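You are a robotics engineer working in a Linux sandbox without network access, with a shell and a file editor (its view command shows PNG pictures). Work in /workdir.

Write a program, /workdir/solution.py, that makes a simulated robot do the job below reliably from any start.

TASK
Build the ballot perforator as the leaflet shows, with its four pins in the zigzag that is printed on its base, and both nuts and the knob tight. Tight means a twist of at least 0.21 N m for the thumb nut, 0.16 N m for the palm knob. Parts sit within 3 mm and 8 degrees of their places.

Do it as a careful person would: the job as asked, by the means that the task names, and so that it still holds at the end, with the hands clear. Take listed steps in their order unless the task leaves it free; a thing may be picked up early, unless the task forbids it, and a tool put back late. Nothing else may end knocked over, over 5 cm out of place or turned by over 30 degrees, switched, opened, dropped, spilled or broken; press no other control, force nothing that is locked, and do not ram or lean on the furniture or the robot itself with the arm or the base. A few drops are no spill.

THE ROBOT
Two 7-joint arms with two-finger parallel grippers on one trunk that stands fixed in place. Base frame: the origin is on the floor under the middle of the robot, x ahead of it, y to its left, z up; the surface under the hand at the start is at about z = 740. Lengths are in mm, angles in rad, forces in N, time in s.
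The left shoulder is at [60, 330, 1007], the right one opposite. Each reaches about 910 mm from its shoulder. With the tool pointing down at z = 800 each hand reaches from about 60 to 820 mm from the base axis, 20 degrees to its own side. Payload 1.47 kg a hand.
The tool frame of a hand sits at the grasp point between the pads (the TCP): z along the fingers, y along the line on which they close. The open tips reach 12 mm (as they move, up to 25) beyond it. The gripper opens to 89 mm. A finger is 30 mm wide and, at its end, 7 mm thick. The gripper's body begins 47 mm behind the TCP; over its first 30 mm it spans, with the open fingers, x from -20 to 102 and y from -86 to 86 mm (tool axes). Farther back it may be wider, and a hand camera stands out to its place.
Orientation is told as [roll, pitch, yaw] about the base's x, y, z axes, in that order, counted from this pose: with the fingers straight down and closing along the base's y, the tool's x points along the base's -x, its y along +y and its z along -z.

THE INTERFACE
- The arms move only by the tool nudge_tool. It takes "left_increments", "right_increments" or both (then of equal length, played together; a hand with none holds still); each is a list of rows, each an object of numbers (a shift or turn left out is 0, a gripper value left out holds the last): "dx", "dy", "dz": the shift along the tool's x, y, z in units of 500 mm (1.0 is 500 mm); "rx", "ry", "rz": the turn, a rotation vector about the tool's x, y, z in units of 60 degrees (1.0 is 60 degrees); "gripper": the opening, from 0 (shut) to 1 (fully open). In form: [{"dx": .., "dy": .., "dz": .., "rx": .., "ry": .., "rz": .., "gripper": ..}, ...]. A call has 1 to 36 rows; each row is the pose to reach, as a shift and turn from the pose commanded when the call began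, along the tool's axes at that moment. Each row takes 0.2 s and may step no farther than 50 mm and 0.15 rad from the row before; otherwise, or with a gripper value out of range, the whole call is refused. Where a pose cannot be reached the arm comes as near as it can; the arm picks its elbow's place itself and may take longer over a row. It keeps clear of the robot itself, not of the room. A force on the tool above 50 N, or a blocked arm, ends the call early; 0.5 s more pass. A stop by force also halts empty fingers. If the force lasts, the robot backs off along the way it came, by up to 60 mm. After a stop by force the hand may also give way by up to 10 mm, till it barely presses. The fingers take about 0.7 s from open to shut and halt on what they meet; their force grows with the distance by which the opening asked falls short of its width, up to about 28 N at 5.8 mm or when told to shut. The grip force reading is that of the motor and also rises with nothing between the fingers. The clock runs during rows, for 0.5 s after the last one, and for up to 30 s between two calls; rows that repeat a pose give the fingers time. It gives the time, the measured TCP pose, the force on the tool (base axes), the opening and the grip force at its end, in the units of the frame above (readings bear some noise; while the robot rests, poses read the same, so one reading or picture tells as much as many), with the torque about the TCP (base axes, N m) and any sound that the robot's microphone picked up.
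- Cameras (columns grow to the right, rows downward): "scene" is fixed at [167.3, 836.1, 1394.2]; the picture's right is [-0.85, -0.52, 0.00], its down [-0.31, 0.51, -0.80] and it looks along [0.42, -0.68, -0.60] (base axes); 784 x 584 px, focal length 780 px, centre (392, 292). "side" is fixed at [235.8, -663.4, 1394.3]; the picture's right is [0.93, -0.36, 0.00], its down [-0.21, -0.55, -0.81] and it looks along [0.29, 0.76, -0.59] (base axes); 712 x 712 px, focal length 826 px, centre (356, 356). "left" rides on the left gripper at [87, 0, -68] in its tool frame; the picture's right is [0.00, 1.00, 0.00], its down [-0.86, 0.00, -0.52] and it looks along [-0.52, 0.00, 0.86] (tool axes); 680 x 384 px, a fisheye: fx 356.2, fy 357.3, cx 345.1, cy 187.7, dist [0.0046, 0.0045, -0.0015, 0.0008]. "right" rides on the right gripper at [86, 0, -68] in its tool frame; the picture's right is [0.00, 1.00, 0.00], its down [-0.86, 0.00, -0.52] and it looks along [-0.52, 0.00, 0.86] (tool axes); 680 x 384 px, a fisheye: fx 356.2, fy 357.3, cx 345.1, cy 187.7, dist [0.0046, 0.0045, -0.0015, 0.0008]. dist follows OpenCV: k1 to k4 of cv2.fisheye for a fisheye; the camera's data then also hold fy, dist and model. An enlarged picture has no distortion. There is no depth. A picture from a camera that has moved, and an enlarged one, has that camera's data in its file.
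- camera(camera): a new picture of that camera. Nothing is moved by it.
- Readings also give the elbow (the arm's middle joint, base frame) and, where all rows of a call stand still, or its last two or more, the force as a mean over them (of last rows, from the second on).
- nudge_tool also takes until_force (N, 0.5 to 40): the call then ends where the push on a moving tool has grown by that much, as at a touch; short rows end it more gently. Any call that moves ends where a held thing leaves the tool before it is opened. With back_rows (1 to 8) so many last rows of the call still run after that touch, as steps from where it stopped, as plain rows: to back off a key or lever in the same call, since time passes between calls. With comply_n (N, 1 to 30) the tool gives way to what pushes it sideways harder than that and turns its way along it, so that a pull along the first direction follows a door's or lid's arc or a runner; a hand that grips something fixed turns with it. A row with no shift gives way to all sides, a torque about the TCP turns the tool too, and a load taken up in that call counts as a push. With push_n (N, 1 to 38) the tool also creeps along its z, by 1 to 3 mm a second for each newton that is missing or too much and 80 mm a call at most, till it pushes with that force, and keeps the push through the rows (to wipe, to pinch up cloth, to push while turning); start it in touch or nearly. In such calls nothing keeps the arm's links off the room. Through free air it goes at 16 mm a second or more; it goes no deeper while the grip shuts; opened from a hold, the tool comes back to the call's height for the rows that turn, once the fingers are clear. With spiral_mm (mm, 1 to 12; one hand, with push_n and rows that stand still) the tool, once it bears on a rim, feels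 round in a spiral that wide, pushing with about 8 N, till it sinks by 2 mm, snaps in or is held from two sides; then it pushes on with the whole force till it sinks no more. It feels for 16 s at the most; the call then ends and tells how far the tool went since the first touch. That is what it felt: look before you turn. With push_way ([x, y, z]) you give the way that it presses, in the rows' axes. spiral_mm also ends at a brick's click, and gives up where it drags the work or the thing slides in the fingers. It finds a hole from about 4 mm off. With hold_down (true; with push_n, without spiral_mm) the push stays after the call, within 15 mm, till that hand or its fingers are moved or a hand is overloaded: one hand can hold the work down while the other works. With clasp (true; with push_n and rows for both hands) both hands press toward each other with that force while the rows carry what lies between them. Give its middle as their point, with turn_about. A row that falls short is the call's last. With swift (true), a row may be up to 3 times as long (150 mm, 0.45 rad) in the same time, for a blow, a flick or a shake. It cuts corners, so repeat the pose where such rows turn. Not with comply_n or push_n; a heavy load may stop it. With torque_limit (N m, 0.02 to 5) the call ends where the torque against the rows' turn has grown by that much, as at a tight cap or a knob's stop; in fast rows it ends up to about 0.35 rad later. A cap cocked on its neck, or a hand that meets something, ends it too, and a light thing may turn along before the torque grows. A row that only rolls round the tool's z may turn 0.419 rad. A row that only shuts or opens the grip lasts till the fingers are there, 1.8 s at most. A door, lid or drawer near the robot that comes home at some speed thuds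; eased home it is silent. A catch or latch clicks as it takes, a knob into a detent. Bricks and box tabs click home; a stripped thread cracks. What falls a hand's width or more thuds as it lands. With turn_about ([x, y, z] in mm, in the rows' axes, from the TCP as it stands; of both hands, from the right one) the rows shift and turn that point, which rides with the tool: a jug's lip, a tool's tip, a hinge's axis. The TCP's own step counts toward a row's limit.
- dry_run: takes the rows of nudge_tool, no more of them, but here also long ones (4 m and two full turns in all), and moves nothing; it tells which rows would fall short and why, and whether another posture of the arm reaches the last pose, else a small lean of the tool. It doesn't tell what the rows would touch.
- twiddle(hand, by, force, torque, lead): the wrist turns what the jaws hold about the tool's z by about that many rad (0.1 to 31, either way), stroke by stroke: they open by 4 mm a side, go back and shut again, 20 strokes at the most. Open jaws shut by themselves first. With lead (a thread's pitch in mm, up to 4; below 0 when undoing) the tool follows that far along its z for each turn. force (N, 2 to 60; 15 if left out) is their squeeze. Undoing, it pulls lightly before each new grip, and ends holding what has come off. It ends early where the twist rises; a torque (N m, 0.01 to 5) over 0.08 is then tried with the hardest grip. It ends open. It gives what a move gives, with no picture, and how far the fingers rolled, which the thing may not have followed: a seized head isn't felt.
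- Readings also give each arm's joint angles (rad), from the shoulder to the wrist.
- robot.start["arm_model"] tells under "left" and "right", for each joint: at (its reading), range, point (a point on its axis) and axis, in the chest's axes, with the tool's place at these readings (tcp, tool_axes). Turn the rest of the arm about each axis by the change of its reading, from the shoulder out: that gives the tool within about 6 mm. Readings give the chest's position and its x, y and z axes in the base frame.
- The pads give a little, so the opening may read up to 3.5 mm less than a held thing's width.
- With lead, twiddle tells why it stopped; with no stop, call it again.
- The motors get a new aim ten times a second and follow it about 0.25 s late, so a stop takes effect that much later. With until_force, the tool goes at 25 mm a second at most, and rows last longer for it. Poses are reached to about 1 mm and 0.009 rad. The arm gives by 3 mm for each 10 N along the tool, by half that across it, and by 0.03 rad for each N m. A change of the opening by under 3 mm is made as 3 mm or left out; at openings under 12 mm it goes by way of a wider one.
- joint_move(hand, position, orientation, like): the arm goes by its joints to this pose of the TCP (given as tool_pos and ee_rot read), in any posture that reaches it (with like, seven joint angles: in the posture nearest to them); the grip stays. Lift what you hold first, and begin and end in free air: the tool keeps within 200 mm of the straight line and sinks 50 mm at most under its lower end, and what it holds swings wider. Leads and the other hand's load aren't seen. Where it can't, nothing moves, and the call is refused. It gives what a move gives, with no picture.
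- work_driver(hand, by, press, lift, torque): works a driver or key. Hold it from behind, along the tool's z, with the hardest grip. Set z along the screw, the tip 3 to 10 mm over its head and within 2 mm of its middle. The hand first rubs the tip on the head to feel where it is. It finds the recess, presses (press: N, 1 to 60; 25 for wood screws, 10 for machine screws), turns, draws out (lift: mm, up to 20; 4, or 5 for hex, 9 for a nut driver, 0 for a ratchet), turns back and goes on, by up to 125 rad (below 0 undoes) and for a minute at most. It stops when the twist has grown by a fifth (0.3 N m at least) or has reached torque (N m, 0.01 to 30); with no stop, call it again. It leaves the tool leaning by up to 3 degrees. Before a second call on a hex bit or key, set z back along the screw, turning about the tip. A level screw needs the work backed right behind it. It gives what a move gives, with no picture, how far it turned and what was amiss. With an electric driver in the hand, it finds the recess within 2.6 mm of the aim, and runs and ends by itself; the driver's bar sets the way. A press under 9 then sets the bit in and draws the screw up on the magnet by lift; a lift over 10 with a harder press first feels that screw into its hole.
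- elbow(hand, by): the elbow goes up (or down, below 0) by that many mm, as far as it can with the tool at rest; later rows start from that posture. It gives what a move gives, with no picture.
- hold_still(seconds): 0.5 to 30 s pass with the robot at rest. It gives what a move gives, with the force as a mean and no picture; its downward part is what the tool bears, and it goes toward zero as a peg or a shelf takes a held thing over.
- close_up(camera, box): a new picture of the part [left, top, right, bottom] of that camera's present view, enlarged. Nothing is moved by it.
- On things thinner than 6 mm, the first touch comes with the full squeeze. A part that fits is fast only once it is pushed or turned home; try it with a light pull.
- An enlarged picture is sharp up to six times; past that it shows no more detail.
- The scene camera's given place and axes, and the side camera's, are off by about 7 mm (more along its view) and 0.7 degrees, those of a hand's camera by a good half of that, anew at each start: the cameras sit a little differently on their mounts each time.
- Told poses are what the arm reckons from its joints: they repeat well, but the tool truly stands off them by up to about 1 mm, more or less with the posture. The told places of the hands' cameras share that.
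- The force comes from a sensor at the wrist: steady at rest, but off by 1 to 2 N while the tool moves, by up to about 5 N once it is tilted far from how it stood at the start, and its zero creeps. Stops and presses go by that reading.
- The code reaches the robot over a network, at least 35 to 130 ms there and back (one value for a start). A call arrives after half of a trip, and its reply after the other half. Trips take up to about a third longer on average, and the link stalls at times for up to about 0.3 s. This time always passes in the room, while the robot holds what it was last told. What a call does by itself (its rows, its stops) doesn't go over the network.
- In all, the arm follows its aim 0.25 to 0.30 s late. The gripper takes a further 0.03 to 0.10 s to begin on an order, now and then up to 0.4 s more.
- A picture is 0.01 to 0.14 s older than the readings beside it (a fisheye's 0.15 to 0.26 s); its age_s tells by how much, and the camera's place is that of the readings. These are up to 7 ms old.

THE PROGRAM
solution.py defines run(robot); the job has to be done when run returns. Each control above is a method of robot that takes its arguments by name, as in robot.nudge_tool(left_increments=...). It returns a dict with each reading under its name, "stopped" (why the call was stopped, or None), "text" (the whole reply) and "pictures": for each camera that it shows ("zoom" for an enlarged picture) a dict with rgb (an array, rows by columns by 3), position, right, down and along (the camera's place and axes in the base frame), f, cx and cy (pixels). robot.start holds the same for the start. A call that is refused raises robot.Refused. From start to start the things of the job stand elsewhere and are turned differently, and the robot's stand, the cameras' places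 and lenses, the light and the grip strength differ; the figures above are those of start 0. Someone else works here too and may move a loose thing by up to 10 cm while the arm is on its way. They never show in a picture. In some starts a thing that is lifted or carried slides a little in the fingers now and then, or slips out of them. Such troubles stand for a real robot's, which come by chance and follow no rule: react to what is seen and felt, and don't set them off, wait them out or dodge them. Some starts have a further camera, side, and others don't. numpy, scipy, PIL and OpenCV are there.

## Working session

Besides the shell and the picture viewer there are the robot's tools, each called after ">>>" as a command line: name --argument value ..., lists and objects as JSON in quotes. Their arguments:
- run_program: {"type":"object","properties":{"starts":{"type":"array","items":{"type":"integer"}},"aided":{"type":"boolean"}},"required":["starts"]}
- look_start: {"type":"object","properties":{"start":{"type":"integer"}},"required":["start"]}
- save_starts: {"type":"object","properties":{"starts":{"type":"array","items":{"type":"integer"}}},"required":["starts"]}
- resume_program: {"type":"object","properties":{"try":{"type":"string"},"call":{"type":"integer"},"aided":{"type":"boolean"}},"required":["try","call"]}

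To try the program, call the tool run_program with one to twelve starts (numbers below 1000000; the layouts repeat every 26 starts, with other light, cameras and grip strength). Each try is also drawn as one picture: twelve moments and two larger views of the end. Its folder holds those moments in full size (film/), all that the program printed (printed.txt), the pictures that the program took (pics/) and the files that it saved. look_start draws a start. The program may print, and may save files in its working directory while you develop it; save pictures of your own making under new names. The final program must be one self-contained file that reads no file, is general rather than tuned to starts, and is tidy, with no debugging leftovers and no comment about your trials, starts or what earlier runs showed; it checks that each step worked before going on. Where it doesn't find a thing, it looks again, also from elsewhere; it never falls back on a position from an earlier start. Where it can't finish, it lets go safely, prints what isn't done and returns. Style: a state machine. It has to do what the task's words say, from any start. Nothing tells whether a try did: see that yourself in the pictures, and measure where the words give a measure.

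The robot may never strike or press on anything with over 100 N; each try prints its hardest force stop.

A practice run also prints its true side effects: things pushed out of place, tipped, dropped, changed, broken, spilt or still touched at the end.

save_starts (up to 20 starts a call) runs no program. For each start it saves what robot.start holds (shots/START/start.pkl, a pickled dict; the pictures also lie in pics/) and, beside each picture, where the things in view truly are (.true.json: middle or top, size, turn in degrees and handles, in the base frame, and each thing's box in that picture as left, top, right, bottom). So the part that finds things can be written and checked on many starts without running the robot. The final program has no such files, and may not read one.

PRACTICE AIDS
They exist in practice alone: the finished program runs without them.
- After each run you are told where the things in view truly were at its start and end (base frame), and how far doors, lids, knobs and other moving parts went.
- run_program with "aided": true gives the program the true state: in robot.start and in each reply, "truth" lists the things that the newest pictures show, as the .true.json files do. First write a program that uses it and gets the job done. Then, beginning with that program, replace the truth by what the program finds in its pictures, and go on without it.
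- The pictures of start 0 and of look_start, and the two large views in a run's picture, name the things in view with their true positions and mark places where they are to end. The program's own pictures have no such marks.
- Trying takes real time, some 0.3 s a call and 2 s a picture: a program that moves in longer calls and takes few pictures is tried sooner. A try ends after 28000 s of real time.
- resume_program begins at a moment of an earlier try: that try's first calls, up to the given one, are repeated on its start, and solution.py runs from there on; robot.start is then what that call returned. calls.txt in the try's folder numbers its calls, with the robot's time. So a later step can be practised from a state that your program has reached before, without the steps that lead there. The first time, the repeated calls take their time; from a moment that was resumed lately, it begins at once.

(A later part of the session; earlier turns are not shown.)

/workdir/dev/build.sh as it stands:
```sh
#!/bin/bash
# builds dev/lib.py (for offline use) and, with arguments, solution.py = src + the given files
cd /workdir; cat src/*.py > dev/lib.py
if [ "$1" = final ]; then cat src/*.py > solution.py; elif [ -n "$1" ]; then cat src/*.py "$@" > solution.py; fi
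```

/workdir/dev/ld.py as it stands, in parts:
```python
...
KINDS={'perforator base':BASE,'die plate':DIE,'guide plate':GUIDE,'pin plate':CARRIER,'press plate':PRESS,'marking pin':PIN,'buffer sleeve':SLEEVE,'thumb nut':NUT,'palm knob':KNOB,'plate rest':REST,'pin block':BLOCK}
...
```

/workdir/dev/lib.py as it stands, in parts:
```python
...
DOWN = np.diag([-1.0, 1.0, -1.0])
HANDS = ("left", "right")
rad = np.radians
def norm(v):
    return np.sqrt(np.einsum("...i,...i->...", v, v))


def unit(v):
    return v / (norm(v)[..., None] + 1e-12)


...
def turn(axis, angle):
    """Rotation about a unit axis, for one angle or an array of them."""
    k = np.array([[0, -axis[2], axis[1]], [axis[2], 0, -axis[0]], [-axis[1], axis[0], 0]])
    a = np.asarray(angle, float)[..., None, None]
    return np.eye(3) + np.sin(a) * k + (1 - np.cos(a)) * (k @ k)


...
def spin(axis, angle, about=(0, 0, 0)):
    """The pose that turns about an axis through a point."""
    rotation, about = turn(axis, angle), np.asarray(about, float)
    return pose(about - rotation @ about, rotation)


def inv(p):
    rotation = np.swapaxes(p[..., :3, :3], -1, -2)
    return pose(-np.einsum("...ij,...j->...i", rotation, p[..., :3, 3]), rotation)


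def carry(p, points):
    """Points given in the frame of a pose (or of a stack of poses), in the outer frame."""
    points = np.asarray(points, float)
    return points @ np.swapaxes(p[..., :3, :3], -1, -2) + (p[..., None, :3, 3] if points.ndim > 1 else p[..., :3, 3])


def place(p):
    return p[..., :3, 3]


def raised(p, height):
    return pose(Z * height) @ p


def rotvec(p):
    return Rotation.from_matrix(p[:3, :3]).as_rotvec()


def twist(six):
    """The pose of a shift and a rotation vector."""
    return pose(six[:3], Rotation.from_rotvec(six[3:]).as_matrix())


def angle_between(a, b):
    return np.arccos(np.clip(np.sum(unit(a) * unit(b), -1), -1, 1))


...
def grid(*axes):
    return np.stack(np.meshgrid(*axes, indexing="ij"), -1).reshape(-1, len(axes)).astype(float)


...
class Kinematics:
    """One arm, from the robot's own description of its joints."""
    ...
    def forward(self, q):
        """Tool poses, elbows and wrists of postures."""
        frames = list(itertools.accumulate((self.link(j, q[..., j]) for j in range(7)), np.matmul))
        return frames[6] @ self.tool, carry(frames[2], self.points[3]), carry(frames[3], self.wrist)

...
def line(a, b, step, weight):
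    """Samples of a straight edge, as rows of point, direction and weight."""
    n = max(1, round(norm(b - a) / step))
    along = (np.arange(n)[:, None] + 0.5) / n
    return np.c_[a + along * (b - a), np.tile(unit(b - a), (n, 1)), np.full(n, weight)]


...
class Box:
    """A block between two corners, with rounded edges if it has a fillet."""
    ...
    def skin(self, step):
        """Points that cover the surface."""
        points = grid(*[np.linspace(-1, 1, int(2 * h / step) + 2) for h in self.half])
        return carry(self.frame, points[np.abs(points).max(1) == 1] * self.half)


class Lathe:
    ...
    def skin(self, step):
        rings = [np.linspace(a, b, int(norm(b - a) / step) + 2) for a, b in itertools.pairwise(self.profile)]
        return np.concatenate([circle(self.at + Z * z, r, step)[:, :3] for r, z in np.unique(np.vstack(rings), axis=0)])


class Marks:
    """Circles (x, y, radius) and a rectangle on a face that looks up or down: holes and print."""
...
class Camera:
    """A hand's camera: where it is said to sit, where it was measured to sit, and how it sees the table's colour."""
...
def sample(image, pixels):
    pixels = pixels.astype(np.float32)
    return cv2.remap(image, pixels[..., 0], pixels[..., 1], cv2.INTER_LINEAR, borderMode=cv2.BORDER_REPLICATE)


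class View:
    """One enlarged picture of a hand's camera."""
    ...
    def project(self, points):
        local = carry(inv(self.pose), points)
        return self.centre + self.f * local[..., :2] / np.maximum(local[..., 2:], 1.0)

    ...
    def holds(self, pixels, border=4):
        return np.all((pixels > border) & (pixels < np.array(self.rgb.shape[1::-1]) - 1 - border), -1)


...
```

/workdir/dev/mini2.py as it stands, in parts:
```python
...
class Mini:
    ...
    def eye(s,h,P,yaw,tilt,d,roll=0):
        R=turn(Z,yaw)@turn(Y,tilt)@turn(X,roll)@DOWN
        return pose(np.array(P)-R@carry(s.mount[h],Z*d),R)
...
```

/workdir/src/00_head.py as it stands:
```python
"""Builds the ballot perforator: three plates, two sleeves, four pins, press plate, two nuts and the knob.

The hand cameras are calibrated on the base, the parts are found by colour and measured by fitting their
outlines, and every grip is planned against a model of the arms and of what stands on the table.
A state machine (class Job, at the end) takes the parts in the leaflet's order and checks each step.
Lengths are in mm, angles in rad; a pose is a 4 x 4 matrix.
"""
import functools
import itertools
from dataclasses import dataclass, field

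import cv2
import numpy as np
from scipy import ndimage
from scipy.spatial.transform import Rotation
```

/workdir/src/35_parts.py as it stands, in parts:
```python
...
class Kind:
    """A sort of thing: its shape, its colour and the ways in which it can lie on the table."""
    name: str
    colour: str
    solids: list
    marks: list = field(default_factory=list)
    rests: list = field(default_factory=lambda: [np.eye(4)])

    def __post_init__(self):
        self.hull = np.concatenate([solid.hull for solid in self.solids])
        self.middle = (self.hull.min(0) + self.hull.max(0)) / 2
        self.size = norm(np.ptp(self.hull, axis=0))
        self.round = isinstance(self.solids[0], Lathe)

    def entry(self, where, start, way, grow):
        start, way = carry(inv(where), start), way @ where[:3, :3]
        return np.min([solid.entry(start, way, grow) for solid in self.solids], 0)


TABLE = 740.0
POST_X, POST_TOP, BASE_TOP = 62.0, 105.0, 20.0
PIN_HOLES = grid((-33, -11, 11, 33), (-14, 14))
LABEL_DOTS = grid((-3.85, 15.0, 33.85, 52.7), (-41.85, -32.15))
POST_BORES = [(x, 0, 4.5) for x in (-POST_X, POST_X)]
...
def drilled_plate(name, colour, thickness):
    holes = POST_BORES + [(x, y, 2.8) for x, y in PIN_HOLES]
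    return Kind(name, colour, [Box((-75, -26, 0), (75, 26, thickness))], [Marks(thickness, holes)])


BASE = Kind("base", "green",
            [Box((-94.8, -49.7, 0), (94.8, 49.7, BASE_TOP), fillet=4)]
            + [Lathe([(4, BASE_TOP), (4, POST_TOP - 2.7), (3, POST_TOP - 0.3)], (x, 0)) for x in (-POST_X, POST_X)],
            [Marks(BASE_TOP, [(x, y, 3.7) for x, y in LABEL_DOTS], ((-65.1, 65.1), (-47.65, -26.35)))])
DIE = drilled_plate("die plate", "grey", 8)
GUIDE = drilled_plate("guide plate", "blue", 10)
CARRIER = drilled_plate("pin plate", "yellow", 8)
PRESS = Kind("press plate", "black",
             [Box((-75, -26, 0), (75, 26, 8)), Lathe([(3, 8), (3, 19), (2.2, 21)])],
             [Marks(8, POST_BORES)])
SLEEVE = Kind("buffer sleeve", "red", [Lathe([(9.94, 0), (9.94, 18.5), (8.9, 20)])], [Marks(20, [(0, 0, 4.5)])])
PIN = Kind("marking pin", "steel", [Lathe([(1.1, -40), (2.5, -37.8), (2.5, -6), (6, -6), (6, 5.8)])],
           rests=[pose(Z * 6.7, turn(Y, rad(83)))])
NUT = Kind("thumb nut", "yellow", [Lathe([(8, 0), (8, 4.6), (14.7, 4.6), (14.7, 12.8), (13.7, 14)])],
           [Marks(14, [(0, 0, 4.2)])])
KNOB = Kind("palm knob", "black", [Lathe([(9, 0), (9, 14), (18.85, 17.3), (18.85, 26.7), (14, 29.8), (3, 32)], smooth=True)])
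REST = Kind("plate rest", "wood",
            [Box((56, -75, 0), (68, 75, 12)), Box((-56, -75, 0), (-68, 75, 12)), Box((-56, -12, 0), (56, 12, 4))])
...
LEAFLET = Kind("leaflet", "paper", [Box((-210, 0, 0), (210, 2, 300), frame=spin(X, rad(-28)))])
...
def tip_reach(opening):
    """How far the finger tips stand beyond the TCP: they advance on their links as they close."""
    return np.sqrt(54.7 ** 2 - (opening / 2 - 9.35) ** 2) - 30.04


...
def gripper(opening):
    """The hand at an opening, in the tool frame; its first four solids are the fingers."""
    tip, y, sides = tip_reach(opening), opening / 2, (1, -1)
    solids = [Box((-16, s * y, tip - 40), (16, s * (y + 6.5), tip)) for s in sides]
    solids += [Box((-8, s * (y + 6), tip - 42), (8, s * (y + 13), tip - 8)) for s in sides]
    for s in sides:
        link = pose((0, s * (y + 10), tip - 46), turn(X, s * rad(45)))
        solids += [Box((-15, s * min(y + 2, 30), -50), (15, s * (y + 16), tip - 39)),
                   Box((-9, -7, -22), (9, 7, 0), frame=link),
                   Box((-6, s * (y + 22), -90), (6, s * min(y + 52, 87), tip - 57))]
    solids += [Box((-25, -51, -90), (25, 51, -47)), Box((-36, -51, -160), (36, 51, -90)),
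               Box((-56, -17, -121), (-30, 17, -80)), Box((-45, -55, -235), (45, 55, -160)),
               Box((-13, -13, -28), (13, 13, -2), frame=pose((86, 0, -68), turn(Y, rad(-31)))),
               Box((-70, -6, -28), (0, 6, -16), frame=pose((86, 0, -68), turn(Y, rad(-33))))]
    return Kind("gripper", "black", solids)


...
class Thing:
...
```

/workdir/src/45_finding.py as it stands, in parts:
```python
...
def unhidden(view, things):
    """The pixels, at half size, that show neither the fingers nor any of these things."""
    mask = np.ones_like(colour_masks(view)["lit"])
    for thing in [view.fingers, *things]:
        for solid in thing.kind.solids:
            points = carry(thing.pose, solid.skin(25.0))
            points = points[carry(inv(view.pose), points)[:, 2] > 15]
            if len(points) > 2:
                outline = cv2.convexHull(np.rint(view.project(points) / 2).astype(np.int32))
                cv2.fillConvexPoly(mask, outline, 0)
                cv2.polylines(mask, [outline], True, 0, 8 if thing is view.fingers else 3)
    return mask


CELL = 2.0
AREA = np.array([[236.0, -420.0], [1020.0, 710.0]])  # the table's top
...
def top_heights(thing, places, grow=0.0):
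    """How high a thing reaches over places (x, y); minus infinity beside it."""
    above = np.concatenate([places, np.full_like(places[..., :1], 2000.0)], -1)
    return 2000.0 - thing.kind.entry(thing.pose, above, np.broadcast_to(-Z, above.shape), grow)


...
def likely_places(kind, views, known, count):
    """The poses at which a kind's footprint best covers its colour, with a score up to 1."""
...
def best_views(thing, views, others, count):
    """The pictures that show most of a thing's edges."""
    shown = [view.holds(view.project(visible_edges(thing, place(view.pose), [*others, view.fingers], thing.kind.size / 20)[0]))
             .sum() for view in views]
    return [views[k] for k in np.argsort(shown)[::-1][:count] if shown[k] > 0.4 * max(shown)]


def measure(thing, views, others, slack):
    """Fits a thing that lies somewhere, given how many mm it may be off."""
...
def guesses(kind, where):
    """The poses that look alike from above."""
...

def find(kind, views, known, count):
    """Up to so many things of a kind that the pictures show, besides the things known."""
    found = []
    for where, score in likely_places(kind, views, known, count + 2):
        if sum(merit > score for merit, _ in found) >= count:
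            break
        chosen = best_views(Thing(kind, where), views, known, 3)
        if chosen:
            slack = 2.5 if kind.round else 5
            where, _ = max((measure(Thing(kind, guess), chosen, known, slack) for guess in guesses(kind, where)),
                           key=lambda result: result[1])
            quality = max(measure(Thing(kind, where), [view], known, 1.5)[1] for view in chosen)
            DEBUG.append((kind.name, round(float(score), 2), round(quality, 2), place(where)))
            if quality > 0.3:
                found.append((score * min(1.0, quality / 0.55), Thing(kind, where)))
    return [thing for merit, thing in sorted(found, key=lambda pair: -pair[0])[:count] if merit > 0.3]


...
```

```bash
cd /workdir; python - <<'EOF'
p='src/45_finding.py'; s=open(p).read()
s=s.replace("8 if thing is view.fingers else 3)","8 if thing.kind.size > 100 else 5)")
i=s.index("def find(")
s=s[:i]+'''SURE = 0.45  # the least support of a thing that is really there


def find(kind, views, known, count):
    """Up to so many things of a kind that the pictures show, besides the things known."""
    found = []
    for where, score in likely_places(kind, views, known, 2 * count + 2):
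        if sum(merit > 0.7 * score for merit, _ in found) >= count:
            break
        chosen = best_views(Thing(kind, where), views, known, 3)
        if chosen:
            slack = 2.5 if kind.round else 5
            where, _ = max((measure(Thing(kind, guess), chosen, known, slack) for guess in guesses(kind, where)),
                           key=lambda result: result[1])
            quality = max(measure(Thing(kind, where), [view], known, 1.5)[1] for view in chosen)
            if quality > SURE:
                found.append((score * quality, Thing(kind, where)))
    return [thing for _, thing in sorted(found, key=lambda pair: -pair[0])[:count]]


def read_zigzag(base, views):
    """The holes whose dots are red on the base's label, or None if that is not clear in each column."""
    dots, redness = carry(base.pose, np.c_[LABEL_DOTS, np.full(8, BASE_TOP)]), []
    for view in views:
        pixels = view.project(dots)
        if view.holds(pixels).all():
            redness.append(sample(view.colours, pixels[None])[0, :, 1])
    lead = np.diff(np.median(redness, 0).reshape(4, 2))[:, 0] if redness else np.zeros(4)
    return PIN_HOLES[2 * np.arange(4) + (lead > 0)] if np.all(np.abs(lead) > 0.25) else None


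'''
open(p,'w').write(s)

p='src/35_parts.py'; s=open(p).read()
s=s.replace('''    rests: list = field(default_factory=lambda: [np.eye(4)])
''','''    rests: list = field(default_factory=lambda: [np.eye(4)])
    width: float = 0.0  # between the pads
    waist: float = 0.0  # the height at which it is gripped
    depths: tuple = ()  # how far below its waist the fingers may reach, the best first
''')
s=s.replace("[Marks(thickness, holes)])","[Marks(thickness, holes)],\n                width=52, waist=thickness / 2, depths=tuple(thickness / 2 - np.array([1.2, 2.2, 3.2, 4.2])))")
s=s.replace("[Marks(8, POST_BORES)])","[Marks(8, POST_BORES)], width=52, waist=4, depths=DIE.depths)")
s=s.replace("[Marks(20, [(0, 0, 4.5)])])","[Marks(20, [(0, 0, 4.5)])],\n              width=20, waist=11, depths=(7, 4, 1))")
s=s.replace("rad(83)))])","rad(83)))], width=12, depths=(6, 5, 4))")
s=s.replace("[Marks(14, [(0, 0, 4.2)])])","[Marks(14, [(0, 0, 4.2)])], width=29.5, waist=8.7, depths=(5.5, 3.5))")
s=s.replace("smooth=True)])\nREST","smooth=True)],\n            width=38, waist=22, depths=(9, 6))\nREST")
s=s.replace("Box((-16, s * y, tip - 40), (16,","Box((-15.5, s * y, tip - 40), (15.5,")
open(p,'w').write(s)
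EOF
cat > src/50_ground.py <<'EOF'
# ---------------------------------------------------------------------------------------------- room to move

@functools.cache
def gripper_points(opening):
    """Points on the fingers and on the rest of the hand."""
    solids = gripper(opening).solids
    return (np.concatenate([solid.skin(7.0) for solid in solids[:4]]),
            np.concatenate([solid.skin(13.0) for solid in solids[4:]]))


class Ground:
    """How high things reach over each spot of the table, widened by any margin."""

    # Margin round the fingers, margin round and under the rest of the hand, and the cost of not having them.
    TIERS = ((1, 3, 2, np.inf), (3, 5, 4, 3.0), (5, 9, 7, 0.8), (9, 15, 12, 0.3))
    ARM_RADIUS = 51

    def __init__(self, things):
        self.things, self.origin = things, AREA[0] - 150
        heights = np.full((np.ptp(AREA, axis=0) / CELL + 300 / CELL).astype(int), TABLE, np.float32)
        for thing in things:
            corners = (carry(thing.pose, thing.kind.hull)[:, :2] - self.origin) / CELL
            (i, j), (k, m) = np.clip([corners.min(0) - 1, corners.max(0) + 3], 0, heights.shape).astype(int)
            places = (self.origin + CELL * grid(range(i, k), range(j, m))).reshape(k - i, m - j, 2)
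            heights[i:k, j:m] = np.maximum(heights[i:k, j:m], top_heights(thing, places, 1.0) - 1.0)
        self.maps = {1: heights}

    def widened(self, margin):
        if margin not in self.maps:
            shape = cv2.MORPH_RECT if margin > 30 else cv2.MORPH_ELLIPSE
            self.maps[margin] = cv2.dilate(self.maps[1], cv2.getStructuringElement(shape, (margin, margin)))
        return self.maps[margin]

    def gap(self, points, margin):
        """The least height of a set of points (or of each in a stack) over what lies within a margin of them."""
        heights = self.widened(margin)
        i, j = (np.clip((points[..., k] - self.origin[k]) / CELL + 0.5, 0, heights.shape[k] - 1).astype(int) for k in (0, 1))
        return np.min(points[..., 2] - heights[i, j], -1)

    def crowding(self, tools, opening):
        """A cost for each tool pose that grows as the hand nears things, and is infinite where it meets them."""
        fingers, body = gripper_points(round(opening))
        costs = np.where(self.gap(carry(tools, fingers), 1) > 0.3, 0.0, np.inf)
        free = np.flatnonzero(costs == 0)
        for some in np.array_split(free, len(free) // 200 + 1):
            tips, rest = carry(tools[some], fingers), carry(tools[some], body)
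            for near, far, under, cost in self.TIERS:
                costs[some] += np.where((self.gap(tips, near) < 0.3) | (self.gap(rest, far) < under), cost, 0)
        return costs

    def clears_arm(self, arm, postures):
        """Whether forearm and wrist stay clear of things and of the arm's own column."""
        tools, elbows, wrists = arm.forward(postures)
        flanges = carry(tools, -240 * Z)
        points = np.concatenate([np.linspace(elbows, wrists, 6, axis=1), np.linspace(wrists, flanges, 3, axis=1)], 1)
        return ((self.gap(points, self.ARM_RADIUS) > self.ARM_RADIUS)
                & (norm(points[:, 5:, :2] - arm.shoulder[:2]).min(1) > 160))

    def clears_hand(self, tools, opening, load, margin):
        """Whether the hand and what it carries keep a margin from everything at each of these poses."""
        points = np.concatenate([*gripper_points(round(opening)), load])
        return self.gap(carry(tools, points), margin) > margin

    def free_spots(self, radius):
        """Places on the table that both arms reach, with the most room first."""
        room = ndimage.distance_transform_edt(self.maps[1] <= TABLE) * CELL
        places = grid(np.arange(330, 660, 20), np.arange(-300, 600, 20))
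        room = room[tuple(((places - self.origin) / CELL).astype(int).T)]
        merit = np.minimum(room, radius + 70) - 0.08 * norm(places - (470, 60))
        return [places[k] for k in np.argsort(-merit) if room[k] > radius + 15]


EOF
cat > src/55_hand.py <<'EOF'
# ---------------------------------------------------------------------------------------------- the hands

class Setback(Exception):
    """A step did not work as planned."""


class Link:
    """Calls the robot and keeps its newest readings."""

    def __init__(self, robot):
        self.robot, self.readings = robot, robot.start

    def call(self, name, **arguments):
        try:
            reply = getattr(self.robot, name)(**arguments)
        except self.robot.Refused as refusal:
            raise Setback(f"{name} was refused: {refusal}") from None
        if "left_tool_pos" in reply:
            self.readings = reply
        return reply


def camera_pose(picture):
    axes = Rotation.from_matrix(np.c_[picture["right"], picture["down"], picture["along"]])
    return pose(picture["position"], axes.as_matrix())


def between(start, end, count):
    """Poses on the straight way from one pose to another, without the first."""
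    step = inv(start) @ end
    return np.array([start @ twist(np.r_[place(step), rotvec(step)] * (k + 1) / count) for k in range(count)])


def backed(tool, distance):
    return tool @ pose(-distance * Z)


class Hand:
    """One arm with its gripper and its camera."""

    OPEN = 89.0
    SKY = TABLE + 145  # above this, a hand is clear of everything but the leaflet

    def __init__(self, link, side):
        self.link, self.side, start = link, side, link.robot.start
        self.arm = Kinematics(start["arm_model"][side], pose(start["chest position"], np.array(start["chest axes"]).T))
        self.lens = start["pictures"][side]
        told = inv(self.pose) @ camera_pose(self.lens)
        self.camera = Camera(told, told)
        outward = np.sign(self.arm.shoulder[1])
        self.home = pose((430, 330 * outward, 1080), turn(Z, np.pi) @ DOWN)
        self.parked = pose((270, 530 * outward, 1060), turn(Z, np.pi) @ DOWN)
        self.load = None  # the thing in the fingers, with its pose in the tool frame

    def reading(self, name):
        return np.array(self.link.readings[f"{self.side}_{name}"], float)

    @property
    def pose(self):
        return pose(self.reading("tool_pos"), Rotation.from_euler("xyz", self.reading("ee_rot")).as_matrix() @ DOWN)

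    @property
    def joints(self):
        return self.reading("joint angles")

    @property
    def opening(self):
        return float(self.reading("grip_width"))

    @property
    def force(self):
        return self.reading("wrist_force")

    @property
    def held(self):
        return Thing(self.load.kind, self.pose @ self.load.pose)

    def play(self, rows, **options):
        return self.link.call("nudge_tool", **{f"{self.side}_increments": rows}, **options)

    def grip(self, opening):
        if opening == 0 or abs(opening - self.opening) > 2:
            self.play([{"gripper": float(min(opening / self.OPEN, 1.0))}])

    def slide(self, target, pace=35.0, **options):
        """Moves straight toward a pose, by so many mm a row; tells whether something stopped the move."""
        step = inv(self.pose) @ target
        whole = np.r_[place(step) / 500, rotvec(step) / rad(60)]
        count = int(min(max(norm(place(step)) / pace, norm(rotvec(step)) / 0.13), 35)) + 1
        rows = [dict(zip(("dx", "dy", "dz", "rx", "ry", "rz"), (whole * (k + 1) / count).tolist())) for k in range(count)]
        return bool(self.play(rows, **options)["stopped"])

    def move(self, target, pace=35.0, within=3.0):
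        """Moves straight to a pose through free air, and corrects till it is there."""
        for _ in range(4):
            off = inv(self.pose) @ target
            if norm(place(off)) + 60 * norm(rotvec(off)) < within:
                return
            if self.slide(target, pace):
                raise Setback(f"the {self.side} arm was stopped on its way")
        if norm(place(self.pose) - place(target)) > within + 1:
            raise Setback(f"the {self.side} arm falls short of a pose")

    def clear(self, ground, tools, margin):
        load = carry(self.load.pose, self.load.kind.skin) if self.load else np.zeros((0, 3))
        return ground.clears_hand(tools, self.opening, load, margin)

    def aloft(self, ground, tool, joints):
        """The nearest pose over a tool pose from which the arm may swing freely, and its posture."""
        inward = unit((self.arm.shoulder - place(tool)) * (1, 1, 0))
        shifts = grid((0, 40, 80, 130, 200), np.arange(0, 241, 20))
        tools = pose(shifts @ np.array([inward, Z])) @ tool
        postures, costs = self.arm.postures(tools, joints, 0.5)
        costs = costs + norm(shifts * (1.5, 1)) / 40 + 50 * ~self.clear(ground, tools, 25)
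        costs = costs + 20 * ~self.clear(Ground([]), raised(tools, TABLE - self.SKY), 1)
        for k in np.argsort(costs)[:np.isfinite(costs).sum()]:
            if self.clear(ground, between(tool, tools[k], 8), 3).all() and ground.clears_arm(self.arm, postures[[k]])[0]:
                return tools[k], postures[k]
        raise Setback(f"the {self.side} hand has no free way up")

    def may_swing(self, ground, start, end):
        postures = np.linspace(start, end, 21)
        tools = self.arm.forward(postures)[0]
        sag = min(tools[0, 2, 3], tools[-1, 2, 3]) - tools[:, 2, 3].min()
        stray = norm(place(tools) - np.linspace(place(tools[0]), place(tools[-1]), 21)).max()
        return (sag < 40 and stray < 170 and self.clear(ground, tools[1:-1], 15).all()
                and ground.clears_arm(self.arm, postures[1:-1]).all())

    def swing(self, ground, target, joints):
        """Goes by the joints to a pose aloft, by way of a pose high up if the direct way is not free."""
        legs = [(target, joints)]
        if not self.may_swing(ground, self.joints, joints):
            halfway = self.arm.forward((self.joints + joints) / 2)[0]
            places = [place(halfway) + shift for shift in grid((0, -80, -160), [0], (60, 140))] + [place(self.home)]
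            tools = np.array([pose(at, like[:3, :3]) for like in (halfway, target, self.pose, self.home) for at in places])
            postures, costs = self.arm.postures(tools, (self.joints + joints) / 2, 0.5)
            ways = (k for k in np.flatnonzero(np.isfinite(costs))
                    if self.may_swing(ground, self.joints, postures[k]) and self.may_swing(ground, postures[k], joints))
            way = next(ways, None)
            if way is None:
                raise Setback(f"the {self.side} arm has no free way across")
            legs.insert(0, (tools[way], postures[way]))
        for tool, posture in legs:
            angles = Rotation.from_matrix(tool[:3, :3] @ DOWN).as_euler("xyz")
            if self.link.call("joint_move", hand=self.side, position=place(tool).tolist(), orientation=angles.tolist(),
                              like=posture.tolist())["stopped"]:
                raise Setback(f"the {self.side} arm was stopped on its way")

    def travel(self, ground, target, joints=None):
        """Brings the hand to a pose in free air: straight if that is short and free, else up, across and down."""
        postures, costs = self.arm.postures(target[None], *((self.joints, 0.02) if joints is None else (joints, 0.5)))
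        if np.isinf(costs[0]):
            raise Setback(f"the {self.side} arm cannot reach a pose")
        way = between(self.pose, target, 12)
        if not (np.abs(postures[0] - self.joints).max() < 0.7 and self.clear(ground, way, 5).all()):
            over, posture = self.aloft(ground, target, postures[0])
            self.move(self.aloft(ground, self.pose, self.joints)[0], within=10)
            self.swing(ground, over, posture)
        self.move(target)

    def park(self, ground):
        if norm(place(self.pose) - place(self.parked)) > 20:
            self.travel(ground, self.parked)

    def look(self, points=None, border=8.0):
        """An enlarged picture of some points with a border of so many mm, or of the middle of the camera's view."""
        box = [148, 0, 532, 384]
        if points is not None:
            local = carry(inv(self.pose @ self.camera.mount), points)
            pixels = ((self.lens["cx"], self.lens["cy"])
                      + self.lens["f"] * angle_between(local, Z)[:, None] * unit(local[:, :2])).clip(0, (680, 384))
            half = np.clip(np.ptp(pixels, axis=0).max() / 2 + border * self.lens["f"] / norm(local).min(), 48, 192)
            middle = ((pixels.min(0) + pixels.max(0)) / 2).clip(half, (680 - half, 384 - half))
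            box = np.rint([*(middle - half), *(middle + half)]).astype(int).tolist()
        time.sleep(0.5)  # a picture is older than its readings, so the arm has to be at rest for a while
        picture = self.link.call("close_up", camera=self.side, box=box)["pictures"]["zoom"]
        opening = self.load.kind.width if self.load else self.opening
        return View(picture, self.camera, camera_pose(picture) @ inv(self.camera.told), opening)

    def facing(self, point, bearing, lean, distance):
        """Tool poses from which the camera has a point in the middle of its view."""
        rotation = turn(Z, bearing) @ turn(Y, lean) @ DOWN
        return pose(point - rotation @ carry(self.camera.mount, distance * Z), rotation)


EOF
cat > src/60_plan.py <<'EOF'
# ---------------------------------------------------------------------------------------------- planning

STANDOFF = 55.0  # how far before a grip the hand takes its last look
RELEASE = 9.0  # by how much the fingers open to let go


@dataclass
class Reach:
    """A hand's pose for taking or leaving a thing."""
    hand: Hand
    tool: np.ndarray
    joints: np.ndarray
    cost: float
    index: int  # of the candidate that it was chosen from
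    opening: float = 0.0


def grip_frames(thing):
    """Frames at a thing's waist, y along a line on which the fingers can close and z downward, and their costs."""
    kind, axes = thing.kind, thing.pose[:3, :3]
    waist = carry(thing.pose, kind.waist * Z)
    if kind.round:
        level = np.cross(axes[:, 2], Z if abs(axes[2, 2]) < 0.99 else X)
        closing = turn(axes[:, 2], rad(np.arange(0, 360, 15 if abs(axes[2, 2]) > 0.7 else 7.5))) @ unit(level)
        closing = closing[np.abs(closing[:, 2]) < 0.4]
        down = unit(closing * closing[:, 2:] - Z)
        return pose(waist, np.stack([np.cross(closing, down), closing, down], -1)), 4 * np.abs(closing[:, 2])
    along, roll, half = grid((0, -10, 10, -22, 22, -36, 36), rad([0, -7, 7, -14, 14]), (0, np.pi)).T
    frames = pose(waist + along[:, None] * axes[:, 0], axes @ turn(X, roll) @ turn(Z, half) @ DOWN)
    return frames, (along / 16) ** 2 + 14 * np.abs(roll)


def grips(thing):
    """Tool poses that grip a thing, and a cost for how weakly each one holds it."""
    kind, (frames, frame_costs) = thing.kind, grip_frames(thing)
    pitch, side, depth = grid(rad([0, -8, 8, -16, 16, -24, 24, 32, 40, 48, 56]), (0, -6, 6, -11, 11), kind.depths).T
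    bite = (depth - (15.5 + side * np.sign(pitch)) * np.abs(np.sin(pitch))) / np.cos(pitch)
    offsets = pose(rotation=turn(Y, pitch)) @ pose(np.c_[-side, 0 * side, bite - tip_reach(kind.width)])
    costs = 1.2 * np.abs(pitch) + 0.02 * np.abs(side) + 0.35 * np.maximum(kind.depths[0] - np.minimum(bite, depth), 0)
    firm = bite > (2.0 if kind.round else -0.5)
    return (frames[:, None] @ offsets[firm]).reshape(-1, 4, 4), (frame_costs[:, None] + costs[firm]).ravel()


def reaches(hand, ground, tools, costs, also, most=250):
    """The candidates that an arm can take up, the cheapest first; `also` gives poses that it passes on the way."""
    chosen = np.flatnonzero(np.isfinite(costs) & (norm(carry(tools, -240 * Z) - hand.arm.shoulder) < 790))
    chosen = chosen[np.argsort(costs[chosen])[:most]]
    postures, strain = hand.arm.postures(tools[chosen], hand.joints, 0.02)
    total = costs[chosen] + 0.6 * strain + np.where(ground.clears_arm(hand.arm, postures), 0, np.inf)
    for passed in also:
        total += 0.4 / len(also) * hand.arm.postures(passed[chosen], postures, 1.0)[1]
    return [Reach(hand, tools[chosen[k]], postures[k], total[k], chosen[k]) for k in np.argsort(total) if total[k] < np.inf]


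def ways_to_take(hands, ground, thing):
    """All ways to grip a thing where it lies, the cheapest first."""
    tools, costs = grips(thing)
    wide, narrow = thing.kind.width + 12, thing.kind.width + 6
    options = np.array([ground.crowding(tools, wide), ground.crowding(tools, narrow) + 0.7])
    costs = costs + options.min(0)
    free = np.isfinite(costs)
    costs[free] += 0.3 * ground.crowding(backed(tools[free], STANDOFF), wide)
    ways = [way for hand in hands for way in reaches(hand, ground, tools, costs, [backed(tools, STANDOFF), raised(tools, 35)])]
    for way in ways:
        way.opening = (wide, narrow)[options[:, way.index].argmin()]
    return sorted(ways, key=lambda way: way.cost)


def spins(kind):
    """The turns about its own z that leave a thing the same."""
    return spin(Z, rad(np.arange(0, 360, 15 if kind.round else 180)))


def way_to_leave(hand, ground, load, targets, rise):
    """The cheapest way to bring a load to one of some poses from a height above it, or None.

    A pin may be let go above its seat, as far as its shank is in the hole.
    """
    tools = targets @ inv(load.pose)
    costs = ground.crowding(tools, load.kind.width + RELEASE) + np.where(tools[:, 2, 2] > 0.02, np.inf, 0)
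    if load.kind is PIN:
        drops = np.arange(0, 19, 3.0)
        options = np.array([ground.crowding(raised(tools, drop), PIN.width + RELEASE) + 0.08 * drop for drop in drops])
        costs = options.min(0) + np.where(tools[:, 2, 2] > 0.02, np.inf, 0)
        tools = pose(drops[options.argmin(0), None] * Z) @ tools
    return next(iter(reaches(hand, ground, tools, costs, [raised(tools, rise)])), None)


def hold_cost(load):
    """What it costs to fit a part that is held so: screws need the tool's axis, a pin's tip has to be in view."""
    axis = load.pose[:3, 2]
    if load.kind in (NUT, KNOB):
        return 0.0 if angle_between(axis, -Z) < rad(4) and abs(carry(load.pose, load.kind.waist * Z)[0]) < 3 else np.inf
    return 1.5 if load.kind is PIN and axis[0] < -0.2 else 0.0


def best_pair(takes, ground, thing, targets, rise):
    """Of ways to take a thing, the one that is cheapest together with a way to leave it at a target, and that cost."""
    best, least, known = None, np.inf, {}
    for take in takes:
        if take.cost + 0.3 > least or len(known) > 40:
            break
        load = Thing(thing.kind, inv(take.tool) @ thing.pose)
        cost = take.cost + hold_cost(load)
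        if cost < least:
            key = (take.hand, *np.rint(place(load.pose) / 3), *np.rint(20 * load.pose[:3, 2]))
            if key not in known:
                known[key] = way_to_leave(take.hand, ground, load, targets, rise)
            if known[key] and cost + known[key].cost < least:
                best, least = take, cost + known[key].cost
    return best, least


EOF
sed -i 's/^import itertools/import itertools\nimport time/' src/00_head.py
sed -i 's/^        self.middle = (self.hull/        self.skin = np.concatenate([solid.skin(8.0) for solid in self.solids])\n&/' src/35_parts.py
dev/build.sh; cd dev; cat > t_plan.py <<'EOF'
from ld import *; import time,types
ALL={k.name:k for k in [*KINDS.values(),LEAFLET]}
def desc(t,th):
    L=inv(t.tool)@th.pose; w=carry(L,th.kind.waist*Z)
    return '%s p%d r%d x%d b%.0f'%(t.hand.side[0],round(np.degrees(np.arcsin(t.tool[2,0]))),round(np.degrees(np.arcsin(t.tool[2,1]))),round(w[0]),tip_reach(th.kind.width)-w[2])
SEATS={DIE:[(0,0,20)],GUIDE:[(0,0,28)],SLEEVE:[(-62,0,38),(62,0,38)],CARRIER:[(0,0,58)],PIN:[(-33,14,72),(-11,-14,72),(11,14,72),(33,-14,72)],PRESS:[(0,0,78)],NUT:[(-62,0,86),(62,0,86)],KNOB:[(0,0,86)]}
if __name__=='__main__':
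  for s in map(int,sys.argv[1:]):
    link=Link(types.SimpleNamespace(start=pickle.load(open(f'/workdir/shots/{s}/start.pkl','rb')))); hands=[Hand(link,h) for h in HANDS]
    T=[Thing(ALL[n],p) for n,p in pickle.load(open(f'things{s}.pkl','rb'))]; B=[t for t in T if t.kind is BASE][0]; built=[]; line=[]; t0=time.time()
    for k,seats in SEATS.items():
        seats=list(seats)
        for th in [t for t in T if t.kind is k]:
            T.remove(th); g=Ground(T+built); takes=ways_to_take(hands,g,th); tg=np.concatenate([B.pose@pose(x)@spins(k) for x in seats])
            b,c=best_pair(takes,g,th,tg,130-seats[0][2] if k is not PIN else 60); i=0
            if b:
                l=way_to_leave(b.hand,g,Thing(k,inv(b.tool)@th.pose),tg,60); i=l.index//len(spins(k))
                if c>3.5 or s==0: line.append(f'{k.name}: {desc(b,th)} {b.cost:.1f}/{c:.1f};')
            else: line.append(f'{k.name}: RELAY {desc(takes[0],th)} {takes[0].cost:.1f};' if takes else f'{k.name}: NONE {th.middle.round()};')
            built.append(Thing(k,B.pose@pose(seats.pop(i))))
    print(s,'%.0fs'%(time.time()-t0),*line,flush=True)
EOF
export OMP_NUM_THREADS=1 OPENBLAS_NUM_THREADS=1; python t_plan.py 0 1 2 3 4 5 > /tmp/a.txt & python t_plan.py 6 7 8 9 10 11 > /tmp/b.txt; wait; cat /tmp/a.txt /tmp/b.txt
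```

```text
0 13s die plate: l p-2 r-6 x0 b3 0.2/0.3; guide plate: l p-5 r0 x0 b4 0.1/0.2; buffer sleeve: l p0 r0 x0 b7 0.1/0.5; buffer sleeve: l p0 r0 x0 b7 0.1/0.4; pin plate: l p2 r0 x0 b3 0.1/0.2; marking pin: r p0 r0 x-11 b5 1.0/1.4; marking pin: r p0 r0 x-11 b6 0.2/1.2; marking pin: r p0 r0 x-11 b5 0.8/2.5; marking pin: r p0 r0 x-11 b5 0.6/2.8; press plate: RELAY r p0 r-4 x0 b3 0.0; thumb nut: RELAY l p16 r0 x-11 b4 1.1; thumb nut: RELAY r p0 r0 x-11 b6 0.4; palm knob: RELAY r p-16 r0 x11 b8 0.9;
1 10s marking pin: RELAY l p-8 r0 x0 b4 1.9; thumb nut: RELAY r p-24 r0 x11 b4 1.3;
2 14s marking pin: l p8 r0 x-6 b5 1.5/4.1; thumb nut: RELAY r p0 r0 x0 b6 0.0; thumb nut: RELAY r p0 r0 x0 b6 0.0; palm knob: RELAY r p0 r0 x0 b9 0.0;
3 13s marking pin: NONE [831. -67. 744.]; thumb nut: RELAY r p24 r0 x-11 b4 1.4; palm knob: RELAY r p0 r0 x0 b9 0.0;
4 10s guide plate: l p-24 r-1 x2 b-2 2.2/6.5; thumb nut: RELAY r p24 r0 x-11 b4 1.5; palm knob: RELAY r p24 r0 x-11 b8 1.3;
5 12s marking pin: RELAY l p56 r0 x-11 b2 4.1; press plate: RELAY r p6 r1 x0 b3 0.0; thumb nut: RELAY r p24 r0 x-11 b4 1.5;
6 12s marking pin: NONE [789.  35. 745.]; thumb nut: NONE [ 831. -222.  745.];
7 14s pin plate: r p8 r-3 x25 b-5 6.5/6.8; marking pin: l p0 r7 x-6 b4 2.7/4.5; marking pin: r p-8 r0 x-11 b2 2.8/4.0; thumb nut: RELAY r p0 r0 x0 b6 0.0; palm knob: RELAY r p0 r0 x0 b9 0.0;
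8 10s thumb nut: RELAY l p-16 r0 x11 b4 1.3; thumb nut: NONE [ 833. -245.  747.]; palm knob: RELAY r p0 r0 x0 b9 0.0;
9 12s marking pin: RELAY r p-24 r-7 x11 b2 7.4; thumb nut: RELAY r p-8 r0 x11 b5 0.7;
10 7s guide plate: NONE [829. 477. 741.]; marking pin: l p-8 r-7 x6 b3 6.9/8.6; marking pin: l p8 r0 x6 b2 2.4/5.9; marking pin: RELAY l p0 r0 x11 b6 2.2; thumb nut: RELAY r p0 r0 x0 b6 0.0; thumb nut: RELAY l p24 r0 x-11 b4 1.6; palm knob: RELAY r p8 r0 x-11 b8 0.8;
11 12s thumb nut: RELAY r p24 r0 x-11 b4 1.5; palm knob: RELAY l p-24 r0 x11 b8 1.2;
```

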